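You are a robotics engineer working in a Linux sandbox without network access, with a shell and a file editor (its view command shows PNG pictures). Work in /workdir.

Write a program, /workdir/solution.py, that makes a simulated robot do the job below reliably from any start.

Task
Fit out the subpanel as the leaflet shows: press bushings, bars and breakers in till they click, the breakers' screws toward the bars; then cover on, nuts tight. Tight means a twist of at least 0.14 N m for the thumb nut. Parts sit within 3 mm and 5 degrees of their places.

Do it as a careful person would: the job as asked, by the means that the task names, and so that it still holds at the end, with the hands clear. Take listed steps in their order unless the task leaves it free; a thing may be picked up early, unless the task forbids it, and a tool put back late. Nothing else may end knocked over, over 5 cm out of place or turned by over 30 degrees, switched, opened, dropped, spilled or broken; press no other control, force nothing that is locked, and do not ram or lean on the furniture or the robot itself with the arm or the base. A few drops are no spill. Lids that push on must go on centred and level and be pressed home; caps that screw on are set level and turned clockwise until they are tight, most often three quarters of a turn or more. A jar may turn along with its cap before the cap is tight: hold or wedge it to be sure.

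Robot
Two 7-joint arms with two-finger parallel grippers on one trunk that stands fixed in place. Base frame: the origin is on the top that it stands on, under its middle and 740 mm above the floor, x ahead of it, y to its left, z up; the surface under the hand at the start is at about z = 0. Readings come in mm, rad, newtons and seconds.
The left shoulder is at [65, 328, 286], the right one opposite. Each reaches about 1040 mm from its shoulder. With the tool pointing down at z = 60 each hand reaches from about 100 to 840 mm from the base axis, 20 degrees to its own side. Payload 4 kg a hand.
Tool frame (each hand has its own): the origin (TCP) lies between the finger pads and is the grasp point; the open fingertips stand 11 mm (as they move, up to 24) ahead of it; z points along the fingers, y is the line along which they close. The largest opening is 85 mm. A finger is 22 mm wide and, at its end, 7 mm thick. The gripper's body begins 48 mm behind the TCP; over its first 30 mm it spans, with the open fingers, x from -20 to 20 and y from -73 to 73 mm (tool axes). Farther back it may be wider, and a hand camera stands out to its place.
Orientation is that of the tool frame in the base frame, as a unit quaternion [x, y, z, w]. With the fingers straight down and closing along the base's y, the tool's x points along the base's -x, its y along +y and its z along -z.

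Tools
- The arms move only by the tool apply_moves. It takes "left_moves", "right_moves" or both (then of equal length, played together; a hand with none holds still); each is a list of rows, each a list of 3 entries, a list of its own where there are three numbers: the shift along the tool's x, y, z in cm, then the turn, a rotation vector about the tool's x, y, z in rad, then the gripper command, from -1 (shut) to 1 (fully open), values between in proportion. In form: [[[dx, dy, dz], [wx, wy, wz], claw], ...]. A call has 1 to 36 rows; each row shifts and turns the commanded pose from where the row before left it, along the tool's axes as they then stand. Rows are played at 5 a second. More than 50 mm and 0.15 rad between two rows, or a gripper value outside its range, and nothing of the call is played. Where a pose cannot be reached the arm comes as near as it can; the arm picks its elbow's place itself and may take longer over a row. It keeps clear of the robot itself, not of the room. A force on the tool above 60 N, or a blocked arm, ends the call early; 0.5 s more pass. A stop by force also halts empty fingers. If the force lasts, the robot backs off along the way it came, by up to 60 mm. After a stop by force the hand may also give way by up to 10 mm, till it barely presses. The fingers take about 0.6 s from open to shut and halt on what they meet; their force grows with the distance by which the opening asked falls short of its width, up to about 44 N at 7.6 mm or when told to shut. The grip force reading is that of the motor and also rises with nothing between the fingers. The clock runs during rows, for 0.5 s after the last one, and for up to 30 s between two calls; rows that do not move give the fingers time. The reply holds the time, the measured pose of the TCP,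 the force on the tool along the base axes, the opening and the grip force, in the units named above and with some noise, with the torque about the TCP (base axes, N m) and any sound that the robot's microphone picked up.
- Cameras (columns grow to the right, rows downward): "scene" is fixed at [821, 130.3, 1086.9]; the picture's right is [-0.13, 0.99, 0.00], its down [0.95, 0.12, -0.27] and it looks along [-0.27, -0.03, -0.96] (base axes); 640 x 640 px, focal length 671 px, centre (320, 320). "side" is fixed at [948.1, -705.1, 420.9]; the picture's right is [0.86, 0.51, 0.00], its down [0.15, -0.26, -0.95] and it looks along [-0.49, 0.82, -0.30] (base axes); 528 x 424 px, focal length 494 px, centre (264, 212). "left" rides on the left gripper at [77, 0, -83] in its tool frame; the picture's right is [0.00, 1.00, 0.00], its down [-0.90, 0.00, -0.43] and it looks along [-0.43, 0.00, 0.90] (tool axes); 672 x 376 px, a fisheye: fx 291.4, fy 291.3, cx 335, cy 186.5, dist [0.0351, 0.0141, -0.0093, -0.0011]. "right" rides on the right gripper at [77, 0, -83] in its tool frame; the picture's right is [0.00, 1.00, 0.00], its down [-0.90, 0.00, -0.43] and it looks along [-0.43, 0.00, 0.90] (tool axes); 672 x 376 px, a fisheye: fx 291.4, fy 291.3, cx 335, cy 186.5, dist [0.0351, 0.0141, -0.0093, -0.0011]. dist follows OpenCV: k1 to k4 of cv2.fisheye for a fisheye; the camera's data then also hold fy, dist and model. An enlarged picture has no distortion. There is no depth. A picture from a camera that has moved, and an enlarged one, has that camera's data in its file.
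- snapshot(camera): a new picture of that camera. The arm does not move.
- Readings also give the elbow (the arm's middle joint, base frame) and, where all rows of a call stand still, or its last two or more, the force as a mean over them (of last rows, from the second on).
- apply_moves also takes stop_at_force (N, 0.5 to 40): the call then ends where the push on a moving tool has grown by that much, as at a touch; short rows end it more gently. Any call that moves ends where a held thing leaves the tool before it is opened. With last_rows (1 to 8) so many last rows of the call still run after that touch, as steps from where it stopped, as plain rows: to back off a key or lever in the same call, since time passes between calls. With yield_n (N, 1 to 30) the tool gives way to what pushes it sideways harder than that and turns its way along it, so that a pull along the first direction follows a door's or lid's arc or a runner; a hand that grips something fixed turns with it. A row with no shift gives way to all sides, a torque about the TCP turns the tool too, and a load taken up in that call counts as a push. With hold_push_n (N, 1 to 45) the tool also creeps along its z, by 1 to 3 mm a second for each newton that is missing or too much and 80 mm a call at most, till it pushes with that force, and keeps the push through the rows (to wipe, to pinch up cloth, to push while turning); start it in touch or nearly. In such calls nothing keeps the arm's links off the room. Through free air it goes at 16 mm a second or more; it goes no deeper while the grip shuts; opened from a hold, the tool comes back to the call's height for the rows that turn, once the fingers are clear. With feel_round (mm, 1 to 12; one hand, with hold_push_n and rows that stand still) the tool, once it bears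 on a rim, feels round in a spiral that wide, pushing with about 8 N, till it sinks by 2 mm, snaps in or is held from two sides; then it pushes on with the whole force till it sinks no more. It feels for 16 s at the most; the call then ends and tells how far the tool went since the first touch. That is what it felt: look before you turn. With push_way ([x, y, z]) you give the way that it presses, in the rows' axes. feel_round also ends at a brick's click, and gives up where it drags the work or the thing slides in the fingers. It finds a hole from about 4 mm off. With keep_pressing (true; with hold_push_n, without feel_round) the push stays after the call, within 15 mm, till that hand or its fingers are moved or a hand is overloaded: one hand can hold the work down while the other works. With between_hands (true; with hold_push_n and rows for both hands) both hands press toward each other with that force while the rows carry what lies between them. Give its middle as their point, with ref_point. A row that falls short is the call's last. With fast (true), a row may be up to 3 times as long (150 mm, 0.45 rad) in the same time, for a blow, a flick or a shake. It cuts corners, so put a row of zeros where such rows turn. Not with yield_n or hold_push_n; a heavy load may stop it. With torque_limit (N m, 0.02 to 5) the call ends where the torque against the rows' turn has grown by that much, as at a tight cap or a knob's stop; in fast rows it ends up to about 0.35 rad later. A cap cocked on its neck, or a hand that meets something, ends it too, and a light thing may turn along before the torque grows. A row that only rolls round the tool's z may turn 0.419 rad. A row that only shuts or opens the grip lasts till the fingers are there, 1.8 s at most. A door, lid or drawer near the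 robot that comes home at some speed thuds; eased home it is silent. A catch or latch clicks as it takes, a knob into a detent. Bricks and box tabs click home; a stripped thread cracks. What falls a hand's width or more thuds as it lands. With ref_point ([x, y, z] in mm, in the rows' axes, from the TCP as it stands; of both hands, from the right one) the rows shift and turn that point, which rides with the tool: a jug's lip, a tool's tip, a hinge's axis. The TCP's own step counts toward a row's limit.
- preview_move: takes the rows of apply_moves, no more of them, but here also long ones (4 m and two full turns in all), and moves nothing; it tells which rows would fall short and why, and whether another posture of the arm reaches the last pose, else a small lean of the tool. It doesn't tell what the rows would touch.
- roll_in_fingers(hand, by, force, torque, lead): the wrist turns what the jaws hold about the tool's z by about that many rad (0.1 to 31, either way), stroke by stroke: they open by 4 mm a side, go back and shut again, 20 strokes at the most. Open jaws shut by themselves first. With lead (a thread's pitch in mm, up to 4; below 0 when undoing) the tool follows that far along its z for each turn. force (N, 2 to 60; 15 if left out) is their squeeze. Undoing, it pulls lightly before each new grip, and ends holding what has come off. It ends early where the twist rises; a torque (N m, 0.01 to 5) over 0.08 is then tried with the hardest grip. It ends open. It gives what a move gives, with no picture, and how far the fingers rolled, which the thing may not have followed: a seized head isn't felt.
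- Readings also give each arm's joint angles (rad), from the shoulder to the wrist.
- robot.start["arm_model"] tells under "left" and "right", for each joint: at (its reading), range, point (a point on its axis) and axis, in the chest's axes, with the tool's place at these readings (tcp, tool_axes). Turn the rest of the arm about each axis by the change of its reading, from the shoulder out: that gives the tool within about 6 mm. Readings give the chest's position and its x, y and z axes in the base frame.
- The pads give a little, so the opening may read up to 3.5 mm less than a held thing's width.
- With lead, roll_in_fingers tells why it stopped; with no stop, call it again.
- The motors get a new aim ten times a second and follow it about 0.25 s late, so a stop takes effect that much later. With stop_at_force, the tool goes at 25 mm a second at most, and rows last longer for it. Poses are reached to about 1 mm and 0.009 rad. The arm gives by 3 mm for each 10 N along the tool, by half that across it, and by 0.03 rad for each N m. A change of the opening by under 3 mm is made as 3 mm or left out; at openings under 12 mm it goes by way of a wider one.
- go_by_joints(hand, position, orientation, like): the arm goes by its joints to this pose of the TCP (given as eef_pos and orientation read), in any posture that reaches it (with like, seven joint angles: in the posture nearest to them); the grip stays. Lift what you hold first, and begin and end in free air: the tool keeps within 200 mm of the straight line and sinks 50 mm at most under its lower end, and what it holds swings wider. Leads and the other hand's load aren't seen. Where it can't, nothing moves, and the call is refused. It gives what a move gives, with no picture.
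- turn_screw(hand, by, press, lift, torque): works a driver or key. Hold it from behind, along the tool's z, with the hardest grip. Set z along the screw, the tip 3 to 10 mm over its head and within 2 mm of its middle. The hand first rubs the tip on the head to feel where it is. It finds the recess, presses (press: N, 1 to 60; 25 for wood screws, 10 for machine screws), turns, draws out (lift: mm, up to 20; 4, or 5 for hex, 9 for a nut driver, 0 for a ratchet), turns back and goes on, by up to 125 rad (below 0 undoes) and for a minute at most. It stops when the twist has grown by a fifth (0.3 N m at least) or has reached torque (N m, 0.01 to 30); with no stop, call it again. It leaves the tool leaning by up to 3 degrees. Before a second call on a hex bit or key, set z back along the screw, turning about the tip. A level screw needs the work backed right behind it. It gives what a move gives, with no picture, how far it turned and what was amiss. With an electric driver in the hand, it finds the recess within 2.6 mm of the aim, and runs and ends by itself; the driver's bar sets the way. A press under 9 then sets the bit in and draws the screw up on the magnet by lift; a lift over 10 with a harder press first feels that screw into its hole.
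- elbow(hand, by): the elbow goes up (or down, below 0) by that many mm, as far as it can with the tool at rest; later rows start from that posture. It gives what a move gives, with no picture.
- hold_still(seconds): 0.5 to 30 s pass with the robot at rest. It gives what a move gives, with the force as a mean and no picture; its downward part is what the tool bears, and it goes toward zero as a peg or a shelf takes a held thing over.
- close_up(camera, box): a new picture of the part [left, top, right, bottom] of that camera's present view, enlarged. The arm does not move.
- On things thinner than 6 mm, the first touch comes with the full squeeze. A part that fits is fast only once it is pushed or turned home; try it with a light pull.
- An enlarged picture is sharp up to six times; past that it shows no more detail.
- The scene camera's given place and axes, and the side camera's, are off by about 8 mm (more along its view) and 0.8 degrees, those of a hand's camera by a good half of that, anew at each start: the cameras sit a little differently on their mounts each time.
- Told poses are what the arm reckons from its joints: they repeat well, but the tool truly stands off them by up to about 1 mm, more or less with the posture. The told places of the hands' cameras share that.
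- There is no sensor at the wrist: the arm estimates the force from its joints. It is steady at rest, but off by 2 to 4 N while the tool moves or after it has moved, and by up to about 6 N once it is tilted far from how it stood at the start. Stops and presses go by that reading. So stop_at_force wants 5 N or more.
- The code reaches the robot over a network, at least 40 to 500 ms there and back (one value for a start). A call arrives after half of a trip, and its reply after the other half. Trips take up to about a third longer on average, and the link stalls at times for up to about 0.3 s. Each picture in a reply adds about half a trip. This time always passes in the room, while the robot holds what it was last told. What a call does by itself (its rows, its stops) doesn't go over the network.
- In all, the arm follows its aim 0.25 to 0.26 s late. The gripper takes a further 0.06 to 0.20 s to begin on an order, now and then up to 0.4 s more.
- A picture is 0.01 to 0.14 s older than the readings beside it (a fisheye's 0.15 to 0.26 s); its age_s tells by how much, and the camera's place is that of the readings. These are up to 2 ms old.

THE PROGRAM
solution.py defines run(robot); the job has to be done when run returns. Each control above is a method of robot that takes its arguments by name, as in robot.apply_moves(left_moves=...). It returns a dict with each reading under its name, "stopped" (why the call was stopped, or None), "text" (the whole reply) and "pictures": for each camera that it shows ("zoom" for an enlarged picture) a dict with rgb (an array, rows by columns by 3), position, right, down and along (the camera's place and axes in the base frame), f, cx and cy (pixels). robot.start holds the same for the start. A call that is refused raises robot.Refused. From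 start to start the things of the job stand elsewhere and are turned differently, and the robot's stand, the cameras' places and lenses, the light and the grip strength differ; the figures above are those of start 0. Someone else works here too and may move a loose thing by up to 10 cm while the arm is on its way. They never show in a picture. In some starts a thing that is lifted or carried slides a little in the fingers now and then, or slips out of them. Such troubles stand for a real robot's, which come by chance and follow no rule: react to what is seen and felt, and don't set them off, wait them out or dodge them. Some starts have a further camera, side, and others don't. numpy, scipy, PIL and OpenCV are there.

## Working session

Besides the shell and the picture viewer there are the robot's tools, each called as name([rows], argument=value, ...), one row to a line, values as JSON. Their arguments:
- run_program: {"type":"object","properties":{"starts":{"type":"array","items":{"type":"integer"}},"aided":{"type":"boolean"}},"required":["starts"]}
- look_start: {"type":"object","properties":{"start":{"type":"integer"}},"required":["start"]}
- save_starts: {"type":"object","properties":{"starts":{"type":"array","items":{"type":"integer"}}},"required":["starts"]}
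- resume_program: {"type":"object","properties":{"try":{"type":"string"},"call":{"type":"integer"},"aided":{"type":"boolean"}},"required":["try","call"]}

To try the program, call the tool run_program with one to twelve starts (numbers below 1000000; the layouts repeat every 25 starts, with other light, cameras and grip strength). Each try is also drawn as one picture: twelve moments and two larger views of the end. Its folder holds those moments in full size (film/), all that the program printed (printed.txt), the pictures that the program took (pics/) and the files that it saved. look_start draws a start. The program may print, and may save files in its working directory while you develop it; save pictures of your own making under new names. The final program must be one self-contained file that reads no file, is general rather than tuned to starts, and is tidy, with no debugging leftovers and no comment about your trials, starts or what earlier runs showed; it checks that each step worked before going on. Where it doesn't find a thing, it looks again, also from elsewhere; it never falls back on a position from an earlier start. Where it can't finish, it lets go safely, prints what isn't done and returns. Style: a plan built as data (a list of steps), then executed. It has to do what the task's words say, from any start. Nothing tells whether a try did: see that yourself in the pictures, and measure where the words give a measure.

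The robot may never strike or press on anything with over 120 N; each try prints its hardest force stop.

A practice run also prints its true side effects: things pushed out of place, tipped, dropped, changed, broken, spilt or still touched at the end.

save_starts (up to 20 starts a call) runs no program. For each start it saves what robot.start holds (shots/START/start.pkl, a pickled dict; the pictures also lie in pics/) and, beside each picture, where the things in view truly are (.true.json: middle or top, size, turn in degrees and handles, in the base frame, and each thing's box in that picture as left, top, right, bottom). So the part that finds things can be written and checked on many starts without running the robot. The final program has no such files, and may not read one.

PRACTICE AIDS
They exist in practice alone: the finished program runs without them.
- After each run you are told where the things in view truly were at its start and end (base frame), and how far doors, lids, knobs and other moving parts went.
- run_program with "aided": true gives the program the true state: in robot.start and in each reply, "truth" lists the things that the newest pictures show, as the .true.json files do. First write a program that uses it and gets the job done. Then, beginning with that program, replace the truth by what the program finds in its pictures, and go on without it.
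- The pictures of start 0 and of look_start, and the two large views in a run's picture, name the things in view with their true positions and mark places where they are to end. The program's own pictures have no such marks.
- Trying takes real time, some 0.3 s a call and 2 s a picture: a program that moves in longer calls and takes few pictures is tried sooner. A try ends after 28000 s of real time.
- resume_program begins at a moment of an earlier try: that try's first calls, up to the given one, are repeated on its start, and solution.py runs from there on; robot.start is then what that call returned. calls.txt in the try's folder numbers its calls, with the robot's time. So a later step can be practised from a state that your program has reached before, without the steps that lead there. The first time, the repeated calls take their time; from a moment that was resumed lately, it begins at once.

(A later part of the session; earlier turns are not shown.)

```bash
cd /workdir/dev; cat src/a_geom.py src/b_shapes.py
```

```text
"""Fits out the subpanel: bushings, bars, breakers, cover, thumb nuts.

Parts are found by fitting their known shapes to the edges in the pictures.  A part that lies on
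its side is turned upright by passing it from one hand to the other.  Units: mm, rad, N.
"""
from dataclasses import dataclass, field
from functools import cached_property, lru_cache, partial
from itertools import product

import cv2
import numpy as np
from scipy.optimize import least_squares
from scipy.spatial.transform import Rotation

X, Y, Z = np.eye(3)
DEG = np.pi / 180
FINGERS_DOWN = np.diag([-1.0, 1.0, -1.0])


# ---------------------------------------------------------------- geometry

def turn(vector):
    return cv2.Rodrigues(np.asarray(vector, float))[0]


def turn_of(matrix):
    return Rotation.from_matrix(matrix[:3, :3]).as_rotvec()


def pose(place=(0, 0, 0), axes=None):
    out = np.eye(4)
    out[:3, 3] = place
    if axes is not None:
        out[:3, :3] = axes
    return out


def spin(vector):
    return pose(axes=turn(vector))


def inverse(frame):
    return pose(-frame[:3, :3].T @ frame[:3, 3], frame[:3, :3].T)


def carry(frame, points):
    return np.asarray(points, float) @ frame[:3, :3].T + frame[:3, 3]


def shifted(frame, by):
    return pose(by) @ frame


def raised(frame, height):
    return shifted(frame, Z * (height - frame[2, 3]))


def as_frame(six):
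    return pose(six[:3], turn(six[3:]))


def as_six(frame):
    return np.r_[frame[:3, 3], turn_of(frame)]


def unit(vectors):
    return vectors / (np.linalg.norm(vectors, axis=-1, keepdims=True) + 1e-12)


def gap(a, b):
    """Distance and angle between two frames."""
    cosine = (np.trace(a[:3, :3].T @ b[:3, :3]) - 1) / 2
    return np.linalg.norm(a[:3, 3] - b[:3, 3]), np.arccos(np.clip(cosine, -1, 1))


def swing_between(a, b):
    """The least turn that brings one direction onto another."""
    axis = np.cross(a, b)
    return unit(axis) * np.arctan2(np.linalg.norm(axis), a @ b)


def heading(vector):
    return np.arctan2(vector[1], vector[0])


def rectangle(x0, x1, y0, y1, z, inset=0.0):
    x0, x1, y0, y1 = x0 + inset, x1 - inset, y0 + inset, y1 - inset
    return np.array([[x0, y0, z], [x1, y0, z], [x1, y1, z], [x0, y1, z]], float)


def circle(x, y, radius, z, count=20):
    angles = np.arange(count) * 2 * np.pi / count
    return np.c_[x + radius * np.cos(angles), y + radius * np.sin(angles), np.full(count, z)]


def ball(centre, radius):
    return centre + radius * np.r_[np.eye(3), -np.eye(3)]


def backed(tool, by):
    return tool @ pose(-Z * by)


def tilt_of(tool):
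    """How far the fingers point from straight down."""
    return np.arccos(np.clip(-tool[2, 2], -1, 1))


class Shape:
    """Convex solids with sample points on their edges and on their coloured faces."""

    def __init__(self, spacing=2.5):
        self.spacing = spacing
        self.solids, self.boxes, self.corners = [], [], []
        self._edges, self._patches = [], []

    def edge(self, a, b, left, right, smooth=False):
        count = max(1, int(np.linalg.norm(b - a) / self.spacing + 0.37))
        for share in (np.arange(count) + 0.5) / count:
            self._edges.append(np.r_[a + share * (b - a), unit(b - a), left, right, smooth])

    def outline(self, ring, normal=Z):
        for a, b in zip(ring, np.roll(ring, -1, 0)):
            self.edge(a, b, normal, normal)
        return self

    def paint(self, label, low, high, normal):
        """Marks a face by four points within it."""
        low, high = np.array(low, float), np.array(high, float)
        for shares in ((0.25, 0.25, 0.25), (0.25, 0.75, 0.75), (0.75, 0.25, 0.75), (0.75, 0.75, 0.25)):
            self._patches.append((label, np.r_[low + shares * (high - low), normal]))
        return self

    def paint_box(self, label, low, high):
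        for axis, (side, corner) in product(range(3), ((-1, low), (1, high))):
            flat = np.arange(3) == axis
            self.paint(label, np.where(flat, corner, low), np.where(flat, corner, high), side * flat)
        return self

    def loft(self, rings, edges=True, foot=True):
        """A convex solid through level rings, listed from the bottom up."""
        rings = np.array(rings)
        ahead = np.roll(rings, -1, 1)
        sides = unit(np.cross((ahead - rings)[:-1], rings[1:] - rings[:-1]))
        count = rings.shape[1]
        normals = np.r_[sides.reshape(-1, 3), [-Z, Z]]
        points = np.r_[rings[:-1].reshape(-1, 3), rings[[0, -1], 0]]
        self.solids.append(np.c_[normals, (normals * points).sum(1)])
        self.corners.append(rings.reshape(-1, 3))
        self.boxes.append((rings.min((0, 1)), rings.max((0, 1))))
        if edges:
            faces = np.r_[np.tile(-Z, (1, count, 1)), sides, np.tile(Z, (1, count, 1))]
            for level, k in product(range(len(rings)), range(count)):
                if level or foot:
                    self.edge(rings[level, k], ahead[level, k], faces[level, k], faces[level + 1, k])
                if level and rings[level, k, 2] - rings[level - 1, k, 2] > self.spacing:
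                    self.edge(rings[level - 1, k], rings[level, k], sides[level - 1, k - 1],
                              sides[level - 1, k], count > 4)
        return self

    def block(self, x0, x1, y0, y1, z0, z1, below=0.0, above=0.0, **options):
        levels = [(z0, below)] + [(z0 + below, 0)] * bool(below) + [(z1 - above, 0)] * bool(above)
        return self.loft([rectangle(x0, x1, y0, y1, *level) for level in levels + [(z1, above)]], **options)

    def drum(self, x, y, radius, z0, z1, above=0.0, **options):
        levels = [(radius, z0)] + [(radius, z1 - above)] * bool(above) + [(radius - above, z1)]
        return self.loft([circle(x, y, *level) for level in levels], **options)

    def sink_top(self, by):
        """Lets edges show that lie this far below the top of the last solid."""
        self.solids[-1][-1, 3] -= by
        return self

    def stress_beyond(self, x):
        """Lets the edges that lie beyond this x, either way, count threefold."""
        self._edges += 2 * [row for row in self._edges if abs(row[0]) > x]
        return self

    def done(self):
        table = np.array(self._edges).reshape(-1, 13)
        self.points, self.tangents, self.left, self.right = (table[:, k:k + 3] for k in (0, 3, 6, 9))
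        self.smooth = table[:, 12] > 0
        self.labels = np.array([label for label, _ in self._patches])
        self.patches = np.array([row for _, row in self._patches]).reshape(-1, 6)
        self.corners = np.concatenate(self.corners)
        self.centres, self.halves = np.mean(self.boxes, 1), np.ptp(self.boxes, axis=1) / 2
        self.low, self.high = self.corners.min(0), self.corners.max(0)
        self.middle, self.radius = (self.low + self.high) / 2, np.linalg.norm(self.high - self.low) / 2
        self.grain = 1.0 if self.radius < 80 else max(1.6, self.radius / 100)
        return self

    def hides(self, frame, eye, points, margin=0.0):
        """Which of the points cannot be seen from the eye because this shape stands in the way."""
        back = inverse(frame)
        start, rays = carry(back, points), carry(back, eye) - carry(back, points)
        lengths = np.linalg.norm(rays, axis=1)
        rays /= lengths[:, None]
        hidden = np.zeros(len(start), bool)
        near = np.flatnonzero(np.linalg.norm(np.cross(self.middle - start, rays), axis=1) < self.radius + margin)
        for planes in self.solids if len(near) else ():
            room = planes[:, 3] + margin - 0.15 - start[near] @ planes[:, :3].T
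            rate = rays[near] @ planes[:, :3].T + 1e-12
            enter = np.where(rate < 0, room / rate, 0).max(1)
            leave = np.where(rate > 0, room / rate, np.inf).min(1)
            hidden[near] |= (np.maximum(enter, 0) < leave) & (enter < lengths[near])
        return hidden

    def edges_seen_from(self, eye):
        sight = unit(eye - self.points)
        left, right = (self.left * sight).sum(1), (self.right * sight).sum(1)
        facing = np.where(self.smooth, left * right < 0, np.maximum(left, right) > 0.03)
        index = np.flatnonzero(facing & (np.abs((self.tangents * sight).sum(1)) < 0.95))
        return index[~self.hides(np.eye(4), eye, self.points[index])]

    def blocks(self, frame):
        """The boxes round the solids, as rows of centre, half sizes and axes."""
        rows = np.empty((len(self.boxes), 15))
        rows[:, :3], rows[:, 3:6], rows[:, 6:] = carry(frame, self.centres), self.halves, frame[:3, :3].ravel()
        return rows


def outside(points, blocks):
    """For each block and point, how far the point lies outside the block along the block's three axes."""
    return np.abs((points - blocks[:, None, :3]) @ blocks[:, 6:].reshape(-1, 3, 3)) - blocks[:, None, 3:6]


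def distances(one, other, beyond=30.0):
    """For each block of `one`, a lower bound of its distance from `other`; below zero they overlap."""
    out = np.full(len(one), float(beyond))
    radii, middle = np.sqrt((one[:, 3:6] ** 2).sum(1)) + beyond, one[:, :3].mean(0)
    other = other[outside(middle, other).max((1, 2)) < (np.sqrt(((one[:, :3] - middle) ** 2).sum(1)) + radii).max()]
    k, i = np.nonzero((np.maximum(outside(one[:, :3], other), 0) ** 2).sum(2) < radii ** 2)
    one, other = one[i], other[k]
    a, b = one[:, 6:].reshape(-1, 3, 3), other[:, 6:].reshape(-1, 3, 3)
    rows_a, rows_b = a.transpose(0, 2, 1), b.transpose(0, 2, 1)

    def parted(axes, pairs):
        spans = np.abs(axes @ a[pairs]) @ one[pairs, 3:6, None] + np.abs(axes @ b[pairs]) @ other[pairs, 3:6, None]
        return (np.abs(axes @ (other[pairs, :3] - one[pairs, :3])[..., None]) - spans).max((1, 2), initial=-np.inf)

    found = parted(np.concatenate([rows_a, rows_b], 1), slice(None))
    close = np.flatnonzero(found < beyond)
    crossed = np.cross(rows_a[close, :, None], rows_b[close, None]).reshape(-1, 9, 3)
    found[close] = np.maximum(found[close], parted(unit(crossed + 1e-6 * rows_a[close, :1]), close))
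    np.minimum.at(out, i, found)
    return out
# ---------------------------------------------------------------- the things of the job
# Panel frame: x along the row of slots, y toward the cable holes, z up from the board it stands on.

BOARD_TOP, PITCH, FLOOR, SLOT_FLOOR, RIM = 14.0, 25.4, 6.7, 12.2, 56.0
HOLES = [(x, 68.0) for x in (-75.0, -15.0, 45.0)]
STUDS = [(108.0, 82.0), (-108.0, -82.0)]
SLOTS = [("60 A", 1.5), ("20 A", 3), ("15 A", 4), ("15 A", 5), ("30 A", 6), ("20 A", 7), ("15 A", 8)]
HOLDERS = {"neutral bar": (-30.0, -68.7), "ground bar": (70.0, -68.7)}
CLEATS = [(-138, -126, -30, 30), (126, 138, -30, 30), (-30, 30, -113, -101), (-30, 30, 101, 113),
          (-331, -323, -120, 80), (-181, -173, -120, 80)]
COVER_REST = pose((-252, -20, 12), turn(Z * np.pi / 2))


def slot_x(number):
    return (number - 4.5) * PITCH


def panel_shape():
    shape = Shape(3.0)
    for x in map(slot_x, range(1, 9)):
        shape.outline(rectangle(x - 5.2, x + 5.2, 13.8, 30.2, SLOT_FLOOR))
        shape.paint("mark", (x - 5, 14, SLOT_FLOOR), (x + 5, 30, SLOT_FLOOR), Z)
        shape.outline(rectangle(x - 9.7, x + 9.7, -8.7, 8.7, SLOT_FLOOR))
    shape.outline(rectangle(-125, 125, -100, 100, RIM)).outline(rectangle(-122, 122, -97, 97, RIM))
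    for side in (1, -1):
        shape.block(*sorted((side * 122, side * 125)), -100, 100, 0, RIM, edges=False)
        shape.block(-125, 125, *sorted((side * 97, side * 100)), 0, RIM, edges=False)
    for x, y in STUDS:
        shape.block(x - 7, x + 7, y - 7, y + 7, FLOOR, RIM, foot=False).drum(x, y, 2.5, RIM, 69.5, edges=False)
    for x, y in HOLES:
        shape.outline(circle(x, y, 11, FLOOR))
    return shape.block(-107.5, 107.5, -39.3, 39.3, FLOOR, SLOT_FLOOR, edges=False).block(
        -125, 125, -100, 100, 0, FLOOR, edges=False).done()


def add_nose(shape, poles, x=0.0, z=0.0):
    """Adds a breaker's nose and toggle; gives their half widths."""
    half, toggle = 12.7 * poles - 0.6, 12.7 * poles - 7.8
    shape.block(x - half, x + half, -21.8, 21.8, z + 43.6, z + 57.9, above=1.4)
    shape.block(x - toggle, x + toggle, 2.2, 10.6, z + 57.9, z + 65.3)
    return half, toggle


def row_shape():
    """What the cover's window shows of the breakers."""
    shape = Shape(1.5)
    for rating, slot in SLOTS:
        add_nose(shape, 2 if rating == "60 A" else 1, slot_x(slot), SLOT_FLOOR)
    return shape.done()


def breaker_shape(poles):
    shape = Shape()
    half, toggle = add_nose(shape, poles)
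    shape.block(0.7 - half, half - 0.7, -35, 35, 0, 6.5, below=1.6).block(-half, half, -35.7, 35.7, 6.5, 43.6)
    for x in (np.arange(poles) - (poles - 1) / 2) * PITCH:
        shape.outline(circle(x, -29, 5.2, 44.6, 12))
        shape.outline(rectangle(x - 5.1, x + 5.1, 20, 34.7, -36.2)[:, [0, 2, 1]], -Y)
        shape.paint("metal", (x - 5, -36.2, 20), (x + 5, -36.2, 34), -Y)
        shape.paint("metal", (x - 4.5, -33.5, 44.6), (x + 4.5, -24.5, 44.6), Z)
    shape.paint_box("mark", (-toggle, 2.4, 58), (toggle, 10.8, 65.3))
    for side in (1, -1):
        shape.paint("body", (side * half, -36, 0), (side * half, 36, 44), side * X)
        shape.paint("body", (-half, side * 12, 58), (half, side * 22, 58), Z)
    return shape.paint("body", (-half, 36, 7), (half, 36, 44), Y).done()


def bar_shape(half, screws, pitch):
    shape = Shape(2.0)
    shape.block(-half, half, -7, 7, 0, 9, below=1.2).block(2.4 - half, half - 2.4, -6.1, 6.1, 9, 20.6)
    for x in (np.arange(screws) - (screws - 1) / 2) * pitch:
        shape.outline(circle(x, 0, 3, 21, 8))
        for side in (1, -1):
            shape.outline(circle(x, 14.5, 2, side * 6.2, 6)[:, [0, 2, 1]], side * Y)
    for side in (1, -1):
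        shape.paint("body", (-half, side * 6.1, 9), (half, side * 6.1, 12), side * Y)
        shape.paint("body", (-half, side * 3.5, 20.6), (half, side * 6, 20.6), Z)
    return shape.paint_box("mark", (-half, -7, 0), (half, 7, 9)).stress_beyond(half - 3).done()


def painted_round(shape, radius, z0, z1):
    for way in (X, Y, -X, -Y):
        across = 0.4 * radius * np.cross(way, Z)
        shape.paint("body", radius * way - across + z0 * Z, radius * way + across + z1 * Z, way)
    return shape


def bushing_shape():
    shape = Shape().drum(0, 0, 10.6, 0, 5.8).drum(0, 0, 14.2, 5.8, 16, above=0.6).sink_top(1.6)
    shape.outline(circle(0, 0, 8.6, 16)).outline(circle(0, 0, 7, 14.4)).outline(circle(0, 0, 7, 0), -Z)
    shape.paint("body", (-15.4, -15.4, 16), (15.4, 15.4, 16), Z).paint("body", (-12.4, -12.4, 0), (12.4, 12.4, 0), -Z)
    return painted_round(shape, 14.3, 6, 16).done()


def nut_shape():
    shape = Shape().drum(0, 0, 10.2, 0, 11)
    for z, way in ((11, Z), (0, -Z)):
        shape.outline(circle(0, 0, 3.7, z, 10), way).paint("body", (-10, -10, z), (10, 10, z), way)
    return painted_round(shape, 10.3, 0, 11).done()


def stud_shape():
    return Shape(1.0).drum(0, 0, 2.5, 0, 10, foot=False)


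def cover_shape():
    shape = Shape(4.0).outline(rectangle(-125, 125, -100, 100, 2)).outline(rectangle(-102.2, 102.2, -22.8, 22.8, 2))
    for side, (x, y) in zip((1, -1), STUDS):
        shape.block(-125, 125, *sorted((side * 22.8, side * 100)), 0, 2, edges=False)
        shape.block(*sorted((side * 102.2, side * 125)), -22.8, 22.8, 0, 2, edges=False)
        shape.block(-29, 29, side * 56 - 6, side * 56 + 6, 2, 20, above=1.2).outline(circle(x, y, 3.3, 2, 8))
        shape.paint("body", (-125, side * 70, 2), (125, side * 100, 2), Z)
    return shape.done()


def leaflet_shape():
    shape = Shape(8.0).block(-210, 210, 0, 316, -3, 0, edges=False).outline(rectangle(-210, 210, 0, 316, 0))
    for side, label in ((1, "right"), (-1, "left")):
        shape.paint("body", (side * 200, 0, 0), (side * 206, 160, 0), Z)
        shape.paint(label, (side * 216, 0, 0), (side * 232, 160, 0), Z)
    return shape.paint("front", (-300, -12, 0), (300, -8, 0), Z).done()


def tray_shape():
    ring = np.concatenate([np.array([[60, 55, 0], [55, 60, 0]]) @ turn(Z * k * np.pi / 2).T for k in range(4)])
    shape = Shape(4.0).loft([0.93 * ring, ring + Z * 26])
    return shape.paint("body", (-90, -90, 26), (90, 90, 26), Z).done()


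def bench_shape():
    """The table, the board, and the cleats on it that hold the panel and carry the cover."""
    shape = Shape(200.0).block(-900, 900, -400, 900, -60, -BOARD_TOP).block(-360, 360, -220, 120, -BOARD_TOP, 0)
    for span in CLEATS:
        shape.block(*span, 0, 12)
    return shape.done()


def bench_edges():
    """The board's sides, the table's front and the cleats."""
    spans = [(-360, 360, y, y + 0.1) for y in (-220, 120)] + [(x, x + 0.1, -220, 120) for x in (-360, 360)]
    boxes = [(*span, -BOARD_TOP, 0) for span in spans + [(-700, 700, -500, -262)]] + [(*span, 0, 12) for span in CLEATS]
    return [Shape(1e3).block(*box).done() for box in boxes]


def fingertip(opening):
    """How far the fingertips stand ahead of the TCP."""
    return np.sqrt(57.5 ** 2 - (opening / 2 - 5.7) ** 2) - 33


def pads_shape():
    """The edges of the wide open finger pads that the hand's own camera sees; their corners are rounded."""
    shape, tip = Shape(1.5), fingertip(85)
    for side in (1, -1):
        face, seam, back = side * np.array([42.7, 44.1, 49.3])
        shape.block(-9, 9, *sorted((face + 2 * side, face + 3 * side)), tip - 20, tip - 10, edges=False)
        for ends in (((11, seam, -36), (11, seam, -5)), ((11, back, -20), (11, back, -5)),
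                     ((-11, face, -30), (-11, face, -5)), ((-6, face, 0), (6, face, 0)),
                     ((9.5, face, -1.5), (9.5, back, -1.5)), ((11, seam, -37.5), (11, back, -37.5))):
            shape.edge(*(np.array(ends) + Z * tip), X, X)
    return shape.done()


@lru_cache(None)
def hand_shape(opening, with_wrist=True):
    shape, tip, face = Shape(), fingertip(opening), opening / 2
    finger = [(11, face, face + 7.5, tip - 38, tip), (11, face + 7.5, face + 13, tip - 42, tip - 4),
              (19.5, 0.4 * face + 4, face + 17, tip - 62, tip - 37), (13.5, face + 6, face + 23, tip - 50, tip - 41),
              (13.5, face + 6, face + 31, tip - 62, tip - 45), (20, 0, 73, -100, min(tip - 62, -48))]
    for side, (x, y0, y1, z0, z1) in product((1, -1), finger):
        shape.block(-x, x, *sorted((side * y0, side * y1)), z0, z1, edges=False)
    shape.block(-20, 20, -30, 30, -80, -48, edges=False)
    if with_wrist:
        for box in ((-60, 46, -46, 46, -130, -72), (62, 105, -20, 20, -118, -76),
                    (-48, 95, -52, 52, -190, -130), (-50, 50, -50, 50, -350, -190)):
            shape.block(*box, edges=False)
    return shape.done()


@dataclass(eq=False)
class Clamp:
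    """Two faces that the fingers can take, the point between them, and how far the tips may pass that point."""
    axis: np.ndarray
    width: float
    centre: tuple
    depth: float
    seats: bool = False
    cost: float = 0.0


def breaker_clamps(half):
    clamps = [Clamp(Y, 44, (x, 0, 51), 6, True) for x in (0, 2.5)]
    for x in (half - 10, 10 - half):
        clamps += [Clamp(Y, 72, (x, 0, 22), 10), Clamp(Z, 58, (x, -12, 29), 8)]
        clamps += [Clamp(Z, 44, (x, y, 22), 8) for y in (-35, 35)]
    return clamps + [Clamp(X, 2 * half, (0, y, 29), 10) for y in (-22, 0, 22)]


def round_clamps(width, middle, depth, height):
    clamps = [Clamp(axis, width, (0, 0, middle), depth, True) for axis in (X, Y)]
    return clamps + [Clamp(Z, height, (0, 0, height / 2), depth)]


def nut_clamps():
    return round_clamps(20.4, 7, 2.5, 11) + [Clamp(axis, 20.4, (0, 0, z), 2.5) for axis in (X, Y) for z in (3.3, 7.7)]


def bar_clamps(half):
    clamps = [Clamp(Y, 12.2, (x, 0, 15), 4, True) for x in (0, -8, 8)]
    clamps += [Clamp(X, 2 * half, (0, 0, z), 4, cost=abs(z - 7) / 8) for z in (-7, -2, 7, 12, 16) if half < 38]
    clamps += [Clamp(X, 2 * half - 4.8, (0, 0, z), 4, cost=z / 7) for z in (21.5, 26, 30)]
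    for x in (half - 9, 0, 9 - half):
        clamps += [Clamp(Z, 21, (x, 0, 10.5), 4), Clamp(Y, 14, (x, 0, 5), 4)]
    return clamps + [Clamp(Y, 12.2, (x, 0, 15), 4) for x in (half - 12, 12 - half)]


@dataclass(eq=False)
class Kind:
    """A sort of thing.

    rests: the ways it comes to lie, the upright one first, each with the turn after which it repeats.
    turns: how many turns about its z leave it the same.  leans: whether it often lies tilted on something.
    reversible: whether it looks the same upside down.  twins: the moves after which it looks much the same.
    """
    name: str
    shape: Shape
    colours: dict
    rests: list
    count: int = 1
    clamps: list = field(default_factory=list)
    turns: int = 1
    leans: bool = False
    reversible: bool = False
    twins: list = field(default_factory=list)

    @property
    def small(self):
        return self.shape.radius < 80

    @property
    def round(self):
        return self.turns > 2

    @property
    def slender(self):
        length, *across = self.shape.high - self.shape.low
        return length > 2 * max(across)

    @cached_property
    def symmetries(self):
        return [spin(Z * FULL * k / self.turns) for k in range(self.turns)]

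    @cached_property
    def flip(self):
        return pose(2 * self.shape.middle, turn(X * np.pi))

    @cached_property
    def aliases(self):
        """The turns that leave it the same and bring other sides to the fingers."""
        return self.symmetries[:max(1, self.turns // 2)]


def breaker(name, shape, body, toggle, count):
    rests = [(UPRIGHT, FULL), (turn(Y * np.pi / 2), FULL), (turn(-Y * np.pi / 2), FULL)]
    return Kind(name, shape, {"body": body, "mark": toggle, "metal": "brass"}, rests, count,
                breaker_clamps(shape.high[0]), leans=True, twins=[spin(Z * np.pi)])


def bar(name, half, screws, pitch, body, base):
    rests = [(UPRIGHT, np.pi), (turn(X * 94 * DEG), FULL)]
    return Kind(name, bar_shape(half, screws, pitch), {"body": body, "mark": base}, rests, 1, bar_clamps(half), 2,
                leans=True, twins=[pose(X * pitch), pose(-X * pitch)])


UPRIGHT, FULL = np.eye(3), 2 * np.pi
ROUND_RESTS = [(UPRIGHT, 0.01), (turn(X * np.pi), 0.01)] + [(turn(way * np.pi / 2), FULL) for way in (X, Y, -X, -Y)]
BENCH, BENCH_EDGES, PADS, SINGLE = bench_shape(), bench_edges(), pads_shape(), breaker_shape(1)
ROW, STUD, STUD_IN_HOLE = row_shape(), stud_shape().done(), stud_shape().outline(circle(0, 0, 3.3, 0)).done()
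PANEL = Kind("panel", panel_shape(), {"mark": "coral"}, [(UPRIGHT, FULL)])
KINDS = {kind.name: kind for kind in (
    Kind("bushing", bushing_shape(), {"body": "coral"}, ROUND_RESTS, 3,
         round_clamps(28, 11, 4, 16) + [Clamp(Y, 21, (0, 0, 2), 3)], 24),
    Kind("nut", nut_shape(), {"body": "silver"}, ROUND_RESTS, 2, nut_clamps(), 24, reversible=True),
    bar("neutral bar", 42, 9, 8.5, "silver", "silver"),
    bar("ground bar", 28, 6, 8.0, "brass", "green"),
    breaker("60 A breaker", breaker_shape(2), "black", "orange", 1),
    breaker("30 A breaker", SINGLE, "white", "green", 1),
    breaker("20 A breaker", SINGLE, "grey", "red", 2),
    breaker("15 A breaker", SINGLE, "black", "blue", 3),
    Kind("cover", cover_shape(), {"body": "grey"}, [(UPRIGHT, np.pi)], 1,
         [Clamp(Y, 12, (0, y, 11), 7.5, True) for y in (-56, 56)], 2, True),
    Kind("leaflet", leaflet_shape(), {"body": "white", "left": "dull", "right": "dull", "front": "dull"},
         [(turn(-Z * 0.3) @ turn(X * 57 * DEG), 0.6)]),
    Kind("tray", tray_shape(), {"body": "red"}, [(UPRIGHT, np.pi / 2)]))}
COVER, NUT, LEAFLET = KINDS["cover"], KINDS["nut"], KINDS["leaflet"]
```

```bash
cd /workdir/dev; cat src/i_job.py
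```

```text
# ---------------------------------------------------------------- doing the job

PATIENCE, NUT_TWIST, NUT_PITCH, NUT_TRAVEL = 12, 0.25, 0.8, 4.2
FAILED_FITS = (ArithmeticError, IndexError, ValueError, cv2.error)
PROBES = [0 * Z] + [circle(0, 0, radius, 0, 8)[k] for radius in (1.7, 3.4) for k in (0, 4, 2, 6, 1, 5, 3, 7)]


class Lost(Trouble):
    """A part was looked for everywhere and not found."""


class Job:
    """held: the grip of each hand that holds something; failures: tool frames that did not serve in this step."""

    def __init__(self, robot):
        self.rig = Rig(robot)
        self.cameras = Cameras(self.rig)
        self.world = World(self.rig, self.cameras)
        self.held, self.failures, self.step = {}, [], None
        self.unfound, self.retakes, self.turned_over = {}, 0, False

    def planner(self):
        return Planner(self.rig, self.world, self.step, self.failures)

    # ---- getting about

    def move(self, hand, goal, opening=None):
        width = round(max(self.rig.width(hand), opening or 0))
        body = self.held[hand].body if hand in self.held else hand_shape(width).blocks
        self.rig.travel(hand, goal, body, np.r_[self.world.obstacles(), self.rig.blocks(OTHER[hand])], opening)

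    def rise(self, hand, by):
        self.rig.sure(self.rig.go(hand, shifted(self.rig.aims[hand], Z * by), step=25))

    def park(self, *hands):
        for hand in hands:
            bearing, arm = SIDE[hand] * 65 * DEG, self.rig.arms[hand]
            goal = fingers_down(np.r_[arm.shoulder[:2], HIGH] + turn(Z * bearing) @ X * 430, bearing)
            if self.world.bench is None:
                self.rise(hand, HIGH - self.rig.tool(hand)[2, 3])
                if self.rig.joints(hand)[1] < -0.2:
                    self.rise(hand, 30)
                    self.rig.sure(self.rig.by_joints(hand, goal, arm.posture(goal)))
            if gap(self.rig.tool(hand), goal)[0] > 20:
                self.move(hand, goal)

    # ---- getting ready

    def panel_sighting(self, camera, rough):
        view = self.cameras.look(camera, carry(rough, PANEL.shape.corners))
        score, frame = sight_panel(view, rough)
        if score < 0.5:
            raise Trouble(f"the {camera} camera does not show the panel clearly")
        return view.told, frame

    def calibrate(self, hand, rough):
        """Looks at the panel from three sides, and at the own fingers; gives the panel's frame."""
        arm, tools, sightings, pads = self.rig.arms[hand], [], [], []

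        def ease(tool):
            angles = arm.posture(raised(tool, HIGH))
            return -1 if angles is None else min(0.25, arm.slack(angles))

        for yaw, lean in ((70, 0), (0, -22), (-70, 0)):
            bearing = heading(rough[:3, 3] - arm.shoulder) + SIDE[hand] * yaw * DEG
            tools.append(max((self.cameras.aim(hand, rough[:3, 3] + Z * 25, 270, bearing, (lean + more) * DEG)
                              for more in (0, -12, 12, -24, 24)), key=ease))
        self.move(hand, raised(tools[0], HIGH))
        obstacles = np.r_[self.world.stand, BENCH.blocks(shifted(rough, Z * 100))]
        for tool in tools:
            self.rig.travel(hand, tool, hand_shape(85).blocks, obstacles)
            sightings.append(self.panel_sighting(hand, rough))
            view = self.cameras.look(hand, carry(self.rig.tool(hand), ball(PADS.middle, 65) * [0.4, 1, 0.4]))
            score, frame = sight_pads(view, self.rig.tool(hand))
            if score > 0.6:
                pads.append((view.told, frame, self.rig.tool(hand)))
        if not pads:
            raise Trouble(f"the {hand} camera does not show its fingers clearly")
        self.park(hand)
        return self.cameras.align(hand, sightings, pads)

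    def get_ready(self):
        """Finds the panel, and corrects the three cameras' places by it."""
        self.park(*HANDS)
        self.cameras.mounts.update({camera: np.eye(4) for camera in self.cameras.mounts})
        rough = find_panel(self.cameras.overview())
        told, seen = self.panel_sighting("scene", rough)
        mean = np.mean([self.calibrate(hand, rough) for hand in HANDS], 0)
        panel = pose(mean[:3, 3], turn(Z * heading(mean[:3, 0])))
        self.cameras.mounts["scene"] = inverse(told) @ panel @ inverse(seen) @ told
        self.world.panel, self.world.bench = panel, raised(panel, BOARD_TOP)

    # ---- knowing where everything is

    def look_for(self, lead):
        move = self.planner().looking(lead.middle)
        if move is None:
            return []
        self.failures.append(move.tool)
        self.park(OTHER[move.hand])
        self.move(move.hand, move.tool, 85)
        return self.world.discover(move.hand, lead)

    def follow_up(self, kind, leads):
        """Looks at one lead after another while a part of the kind is missing; gives what was seen."""
        found = []
        for lead in leads:
            try:
                found += self.look_for(lead)
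            except Trouble:
                self.recover()
            if not self.world.missing(kind):
                break
        return found

    def hunt(self, kinds):
        """Looks with the hands' cameras for what is missing of these kinds, in the likeliest places first."""
        world, found = self.world, []
        for leads in (world.changes, world.leads_to, world.hints, world.everywhere):
            for kind in kinds:
                if world.missing(kind) and (leads != world.everywhere or kind is self.step.kind):
                    if leads == world.hints:
                        self.park(*HANDS)
                    found += self.follow_up(kind, leads(kind))
            world.admit(found, FAINT if leads == world.everywhere else LIKELY)
        self.unfound.update({kind: world.missing(kind) for kind in kinds})

    def at_hand(self):
        return [part for part in self.world.loose if part.kind is self.step.kind]

    def take_stock(self):
        """Accounts for every part, since one that is not known of could be knocked or built in."""
        self.park(*HANDS)
        self.world.survey()
        if not self.at_hand():
            self.unfound.pop(self.step.kind, None)
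        self.hunt([kind for kinds in FAMILIES for kind in kinds
                   if kind.clamps and self.world.missing(kind) > self.unfound.get(kind, 0)])
        self.unfound = {kind: min(count, self.world.missing(kind)) for kind, count in self.unfound.items()}
        self.world.leads = []
        if not self.at_hand():
            raise Lost(f"no {self.step.kind.name} is seen")

    # ---- taking, passing on and letting go

    def holds(self, hand):
        return self.rig.asked[hand] == 0 and self.rig.width(hand) > 6

    def holds_squarely(self, hand, grip):
        return self.holds(hand) and -4.5 < self.rig.width(hand) - grip.width < 2.5

    def keeps(self, hand):
        if not self.holds(hand):
            raise Trouble(f"the {self.held[hand].kind.name} has left the {hand} hand")

    def close_on(self, hand, grip, tool, opening):
        """Goes in, feeling for anything in the way, and shuts the fingers."""
        start = backed(tool, 30)
        self.rig.sure(self.rig.go(hand, start, opening))
        self.rig.settle(hand, start)
        stopped = self.rig.go(hand, tool, step=5, stop_at_force=10)["stopped"]
        fault = f"did not get to the {grip.kind.name}: {stopped}"
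        if gap(self.rig.tool(hand), tool)[0] < 3:
            self.rig.grip(hand, 0)
            if self.holds_squarely(hand, grip):
                self.held[hand] = grip
                return
            fault = f"shut to {self.rig.width(hand)} mm, not on the {grip.kind.name}"
            self.rig.grip(hand, opening)
        self.failures.append(tool)
        self.rig.go(hand, start, step=25)
        raise Trouble(f"the {hand} hand {fault}")

    def choose(self):
        """The next move to take a part; where there is none, the parts are first looked at again from close by."""
        move = self.planner().next_pick()
        if move is None:
            for part in self.at_hand():
                self.world.doubt(part)
            self.hunt([self.step.kind])
            move = self.planner().next_pick()
        if move is None:
            raise Trouble(f"no {self.step.kind.name} can be taken")
        return move

    def pick(self, move):
        hand, part = move.hand, move.part
        self.park(OTHER[hand])
        for _ in range(3):
            self.failures.append(move.tool)
            self.move(hand, backed(move.tool, LOOK_BACK), move.opening)
            steady = self.world.inspect(hand, part)
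            self.failures.pop()
            move = self.planner().picking([part], [hand])
            if move is None:
                raise Trouble(f"the {part.kind.name} lies otherwise than it seemed")
            distance, angle = gap(self.rig.tool(hand), backed(move.tool, LOOK_BACK))
            if steady and distance < 30 and angle < 0.3:
                break
        self.move(hand, backed(move.tool, LOOK_BACK), move.opening)
        try:
            if not steady:
                raise Trouble(f"the sightings of the {part.kind.name} do not agree")
            self.close_on(hand, move.grip, move.tool, move.opening)
        except Trouble:
            self.world.mistrust(part)
            raise
        self.world.take(part)
        self.rise(hand, max(30, 100 - part.corners[:, 2].min()))

    def examine(self, hand, holder):
        """Measures with one hand's camera how the part sits in the holder's fingers."""
        grip, tool = self.held[holder], self.rig.tool(holder)
        if not self.holds_squarely(holder, grip):
            raise Trouble(f"the {grip.kind.name} has slipped in the {holder} hand")
        expected = grip.part(tool)
        view = self.cameras.look(hand, np.r_[expected.corners, ball(expected.middle, grip.kind.shape.radius + 8)])
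        seen = in_fingers(expected, tool, carry(tool, Z * (fingertip(grip.width) - 5)), view, hand == holder)
        if seen.score < 0.25:
            raise Trouble(f"the {grip.kind.name} is not seen in the {holder} hand")
        self.held[holder] = Grip(seen.kind, inverse(seen.frame) @ tool, grip.width, grip.seats, measured=True)
        return seen

    def hand_over(self, move):
        giver, taker, opening = move.hand, OTHER[move.hand], min(85, move.taker.width + 14)
        self.move(giver, move.tool)
        for _ in range(2):
            tool = self.held[giver].part(self.rig.tool(giver)).frame @ move.taker.frame
            self.move(taker, backed(tool, STANDOFF), opening)
            part = self.examine(taker, giver)
            distance, angle = gap(tool, part.frame @ move.taker.frame)
            if part.kind is not move.taker.kind or angle > 1:
                self.park(taker)
                return
            if distance < 5 and angle < 0.1:
                break
        tool = part.frame @ move.taker.frame
        if distances(move.taker.hand(tool, 14), self.rig.blocks(giver)).min() < 1:
            raise Trouble(f"the {part.kind.name} has slid too far to be passed on")
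        self.close_on(taker, move.taker, tool, opening)
        del self.held[giver]
        self.rig.grip(giver, move.opening)
        self.rig.sure(self.rig.go(giver, backed(self.rig.tool(giver), 70), step=25))
        self.park(giver)

    def lower(self, hand, tool, beyond):
        """Goes down to the tool's frame and beyond until something is felt."""
        self.rig.go(hand, shifted(tool, -Z * beyond), step=2.5, stop_at_force=7)
        self.keeps(hand)

    def height_over(self, hand, tool):
        return self.rig.tool(hand)[2, 3] - tool[2, 3]

    def release(self, hand):
        """Counts the held part as lying where it now is."""
        part = self.held.pop(hand).part(self.rig.tool(hand))
        part.score = SURE
        self.world.loose.append(part)
        return part

    def let_go(self, hand, opening):
        for _ in range(3):
            if self.rig.force(hand)[2] > 8:
                self.rig.go(hand, shifted(self.rig.aims[hand], Z * (self.rig.force(hand)[2] - 4) / STIFFNESS))
        part = self.release(hand)
        self.rig.grip(hand, opening)
        return part

    def set_down(self, hand):
        move = self.planner().setting_down(hand, self.held[hand])
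        if move is None:
            raise Trouble(f"there is no room to lay the {self.held[hand].kind.name} down")
        self.failures.append(move.tool)
        self.move(hand, shifted(move.tool, Z * HOVER))
        self.rig.sure(self.rig.go(hand, shifted(move.tool, Z * 25)))
        self.lower(hand, move.tool, 14)
        self.let_go(hand, max(move.opening, self.rig.width(hand) + 8))
        self.rise(hand, LOOK_BACK)

    # ---- bringing a part to its seat

    def in_hand(self, hand):
        return [self.held[hand].part(self.rig.tool(hand)).screen] if hand in self.held else []

    def sight_open_panel(self, hand):
        self.world.measure_panel(hand, self.in_hand(hand))

    def sight_row(self, hand):
        self.world.measure_row(hand, self.in_hand(hand))

    def sight_stud(self, hand):
        if hand in self.held:
            self.world.measure_stud(hand, self.step.place, self.in_hand(hand))

    def hover(self, hand):
        """Measures the held part and its seat from just above; gives the move that seats it."""
        for _ in range(3):
            move = self.planner().seating(hand, self.held[hand])
            if move:
                self.move(hand, shifted(move.tool, Z * HOVER))
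                self.examine(hand, hand)
                self.step.sight(self, hand)
                move = self.planner().seating(hand, self.held[hand])
            if move and gap(self.rig.tool(hand), move.tool)[1] < 0.3:
                return move
        raise Trouble(f"the {self.step.kind.name} sits badly in the {hand} hand")

    def probe(self, hand, tool):
        """Touches down at the tool's frame, then all round it while the part stands on the rim of its seat."""
        step, clicks, touches = self.step, self.rig.clicks, []

        def touch(offset):
            target = shifted(tool, self.world.panel[:3, :3] @ (offset + np.array(step.aside) / 4))
            if touches:
                clear = tool[2, 3] + max(step.touch + 7, self.height_over(hand, tool) + 3)
                self.rise(hand, clear - self.rig.aims[hand][2, 3])
            self.rig.sure(self.rig.go(hand, raised(target, self.rig.aims[hand][2, 3])))
            self.lower(hand, target, 6)
            if step.forces and self.rig.clicks == clicks and step.play < self.height_over(hand, tool) - step.touch < 5:
                self.rig.push(hand, step.forces[0])
            return self.height_over(hand, tool) - step.touch

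        for offset in PROBES:
            height = touch(offset)
            touches.append((height + 0.15 * np.linalg.norm(offset), offset))
            if self.rig.clicks > clicks:
                return height < 4
            if height < max(step.play, np.median([each for each, _ in touches]) - 2.5):
                return True
        return touch(min(touches, key=lambda each: each[0])[1]) < 4

    def bring_home(self, hand):
        """Lowers the held part into its seat; gives the move that has it there."""
        for _ in range(2):
            move = self.hover(hand)
            beside = shifted(move.tool, self.world.panel[:3, :3] @ self.step.aside + Z * self.step.above)
            self.rig.sure(self.rig.go(hand, shifted(beside, Z * (HOVER - self.step.above))))
            if not self.rig.go(hand, beside, step=5, stop_at_force=10)["stopped"]:
                drift = (self.rig.tool(hand) - beside)[:3, 3] * [1, 1, 0]
                if self.probe(hand, shifted(move.tool, -drift)):
                    return move
            self.keeps(hand)
            self.rise(hand, HOVER - self.height_over(hand, move.tool))
        self.failures.append(move.tool)
        self.unfound.clear()
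        self.world.leads.append(Part(self.step.kind, self.world.panel @ self.step.seat, SURE))
        raise Trouble(f"the {self.step.kind.name} does not go into its place")

    def in_place(self, hand, part, within=3.5):
        """Whether the hand's camera shows the part on the step's seat."""
        seat = self.world.panel @ self.step.seat
        view = self.cameras.look(hand, ball(carry(seat, part.kind.shape.middle), part.kind.shape.radius + 15))
        seen = near_seat(part.kind, seat, view, self.world.screens(part)[1:])
        if seen.score > 0.3:
            part.frame = seen.frame
        return seen.score > 0.25 and seen.lies_on(seat, within)

    def retake(self):
        """Grips a part that has come to lie on the step's seat; gives the move that has it there, or None."""
        step, seat = self.step, self.world.panel @ self.step.seat
        part = next((part for part in self.at_hand() if part.lies_on(seat, 9)), None)
        may_be_fast = step.kind is NUT or (step.forces and self.clicked())
        if part is None or (self.retakes > 1 and not may_be_fast):
            return None
        self.retakes += 1
        move = Planner(self.rig, self.world, step, self.failures, part).retaking()
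        if move:
            self.failures.append(move.tool)
            self.park(OTHER[move.hand])
            self.move(move.hand, shifted(move.tool, Z * LOOK_BACK), move.opening)
            step.sight(self, move.hand)
        if not (move and self.in_place(move.hand, part, step.leeway)):
            raise Trouble(f"the {step.kind.name} lies badly on its seat")
        move.tool = self.world.panel @ step.seat @ inverse(seat) @ move.tool
        self.close_on(move.hand, move.grip, shifted(move.tool, Z * step.touch / 2), move.opening)
        self.world.take(part)
        return move

    # ---- making it fast

    def clicked(self):
        """Whether more clicks were heard than the parts that are known to be in account for."""
        return self.rig.clicks > len(self.world.seats)

    def press_from_above(self, hand, yaw):
        """Presses on the part with the tips of the shut fingers until it clicks."""
        top = carry(self.world.panel @ self.step.seat, self.step.top)
        tool, clicks = fingers_down(top + Z * fingertip(0), yaw), self.rig.clicks
        self.rig.grip(hand, 0)
        self.rig.sure(self.rig.go(hand, shifted(tool, Z * 15)))
        self.rig.go(hand, shifted(tool, -Z * 5), step=2.5, stop_at_force=7)
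        for force in (30, 38, 45):
            if self.rig.clicks == clicks:
                self.rig.push(hand, force)
        for _ in range(6):
            if self.rig.clicks == clicks and 35 < self.rig.force(hand)[2] < 51:
                self.rig.go(hand, shifted(self.rig.aims[hand], -Z * 1.5))
        self.rig.go(hand, shifted(tool, Z * HOVER), step=20)

    def press_in(self, move, clicks):
        """Presses the part until it clicks: in the grip first, then with shut fingers from above."""
        hand = move.hand
        for force in self.step.forces:
            if self.rig.clicks == clicks:
                self.rig.push(hand, force)
        part = self.let_go(hand, move.opening)
        self.rise(hand, HOVER)
        if self.rig.clicks == clicks:
            if not self.in_place(hand, part):
                raise Trouble(f"the {part.kind.name} stands badly in its place")
            self.press_from_above(hand, heading(move.tool[:3, 0]))
        if not self.clicked():
            raise Trouble(f"the {part.kind.name} did not click")
        return part

    def lay_on(self, move, _):
        self.rig.push(move.hand, 10)
        part = self.let_go(move.hand, move.opening)
        self.rise(move.hand, HOVER + 40)
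        if not self.in_place(move.hand, part):
            raise Trouble("the cover does not lie flat on the panel")
        return part

    def roll(self, hand):
        """Turns the nut until the twist stops it at once; gives how far each go went that ended on the twist."""
        twists = []
        for _ in range(6):
            reply = self.rig.call("roll_in_fingers", hand=hand, by=24, force=20, torque=NUT_TWIST, lead=NUT_PITCH)
            if "twist" in (reply["stopped"] or ""):
                twists.append(reply["fingers rolled"])
            if reply["stopped"] and reply["fingers rolled"] < 1:
                break
        return twists

    def screw_on(self, move, _):
        """Tightens the nut.  One that is upside down looks no different, but slides down the stud."""
        hand = move.hand
        self.rig.push(hand, 5)
        if move.grip.measured and not self.turned_over and self.height_over(hand, move.tool) < 0.35 * NUT_TRAVEL:
            self.held[hand], self.turned_over = Grip(NUT, NUT.flip @ move.grip.frame, move.grip.width, False), True
            self.rise(hand, HOVER)
            raise Trouble("the nut is upside down")
        nut, twists = self.release(hand), self.roll(hand)
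        self.rig.grip(hand, max(move.opening, self.rig.width(hand)))
        self.rise(hand, HOVER)
        if not self.in_place(hand, nut, self.step.leeway):
            raise Trouble("the nut is not on its stud")
        if not twists and (nut.frame - self.world.panel @ self.step.seat)[2, 3] < NUT_TRAVEL / 3:
            nut.frame = nut.frame @ NUT.flip
        if not twists or twists[-1] > 1:
            raise Trouble("the nut is not tight")
        return nut

    # ---- one step of the plan

    def advance(self):
        """Brings the step nearer to its end; tells whether it is done."""
        clicks, move = self.rig.clicks, None
        if not self.held:
            self.take_stock()
            move = self.retake()
            if move is None:
                self.pick(self.choose())
        if move is None:
            (hand, grip), planner = next(iter(self.held.items())), self.planner()
            if planner.seating(hand, grip):
                move = self.bring_home(hand)
            elif planner.handing(hand, grip):
                self.hand_over(planner.handing(hand, grip))
            else:
                self.set_down(hand)
        if move:
            self.world.build_in(self.step.action(self, move, clicks), self.step.seat)
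        return move is not None

    def fit_part(self, step):
        if step is not self.step:
            self.step, self.failures, self.retakes, self.turned_over = step, [], 0, False
        if not any(self.advance() for _ in range(10)):
            raise Trouble(f"the {step.kind.name} cannot be brought upright")

    def recover(self):
        """Notes where a part was dropped, lays down what is still held and takes the hands clear."""
        for hand in sorted(HANDS, key=lambda hand: hand in self.held):
            tool = self.rig.tool(hand)
            if hand in self.held:
                self.rig.grip(hand, 0)
                if not self.holds(hand):
                    grip = self.held.pop(hand)
                    self.world.leads.append(self.world.fallen(grip.kind, grip.part(tool).frame, SURE))
            if tool[2, 3] < 170:
                self.rig.go(hand, shifted(tool, Z * 60), step=20)
            if hand in self.held:
                self.set_down(hand)
            self.park(hand)

    def persist(self, name, action):
        """Tries an action until it works, tidying up after each failure; tells whether it did."""
        spent = 0
        while spent < PATIENCE:
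            try:
                if spent:
                    self.recover()
                action()
                return True
            except (Trouble, *FAILED_FITS) as trouble:
                print(f"{name}: {trouble}")
                spent += 4 if isinstance(trouble, Lost) else 1
        return False


# ---------------------------------------------------------------- the plan

@dataclass(eq=False)
class Step:
    """One part to go to its place, which is given in the panel's frame.

    The part comes down `aside` from its seat until it is `above` it, and first bears on it `touch` mm high,
    or up to `play` higher.  It is pressed with the `forces` in the grip, and after that on its `top`.
    It counts as on its seat when it is seen within `leeway`.  The hand may lean by `steepest`.
    """
    name: str
    kind: Kind
    place: tuple
    action: callable = Job.press_in
    sight: callable = Job.sight_open_panel
    aside: tuple = (0, 0, 0)
    above: float = 12.0
    touch: float = 0.0
    play: float = 1.8
    forces: tuple = ()
    top: tuple = (0, 0, 0)
    leeway: float = 3.5
    steepest: float = 32 * DEG

    @property
    def seat(self):
        return pose(self.place)


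PLAN = [
    *(Step(f"bushing {number}", KINDS["bushing"], (x, y, 2.0), touch=1.4, forces=(15, 24), top=(0, 0, 16))
      for number, (x, y) in enumerate(HOLES, 1)),
    *(Step(name, KINDS[name], (x, y, FLOOR), touch=2.8, forces=(15, 24, 32), top=(0, 0, 21))
      for name, (x, y) in HOLDERS.items()),
    *(Step(f"{rating} breaker in slot {int(slot)}", KINDS[f"{rating} breaker"], (slot_x(slot), 0, SLOT_FLOOR),
           aside=(2.5, 0, 0), touch=1.7, forces=(15, 24, 32), top=(0, -9, 58), steepest=20 * DEG)
      for rating, slot in SLOTS),
    Step("cover", COVER, (0, 0, RIM), Job.lay_on, Job.sight_row, above=26, play=6, steepest=8 * DEG),
    *(Step(f"thumb nut {number}", NUT, (x, y, RIM + 2), Job.screw_on, Job.sight_stud, above=18, touch=NUT_TRAVEL,
           leeway=7, steepest=5 * DEG) for number, (x, y) in enumerate(STUDS, 1)),
]


def run(robot):
    job, left = Job(robot), list(PLAN)
    if job.persist("getting ready", job.get_ready):
        while left and job.persist(left[0].name, partial(job.fit_part, left[0])):
            left.pop(0)
    job.persist("taking the hands clear", job.recover)
    print("Not done: " + ", ".join(step.name for step in left) if left else "The subpanel is fitted out.")
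```

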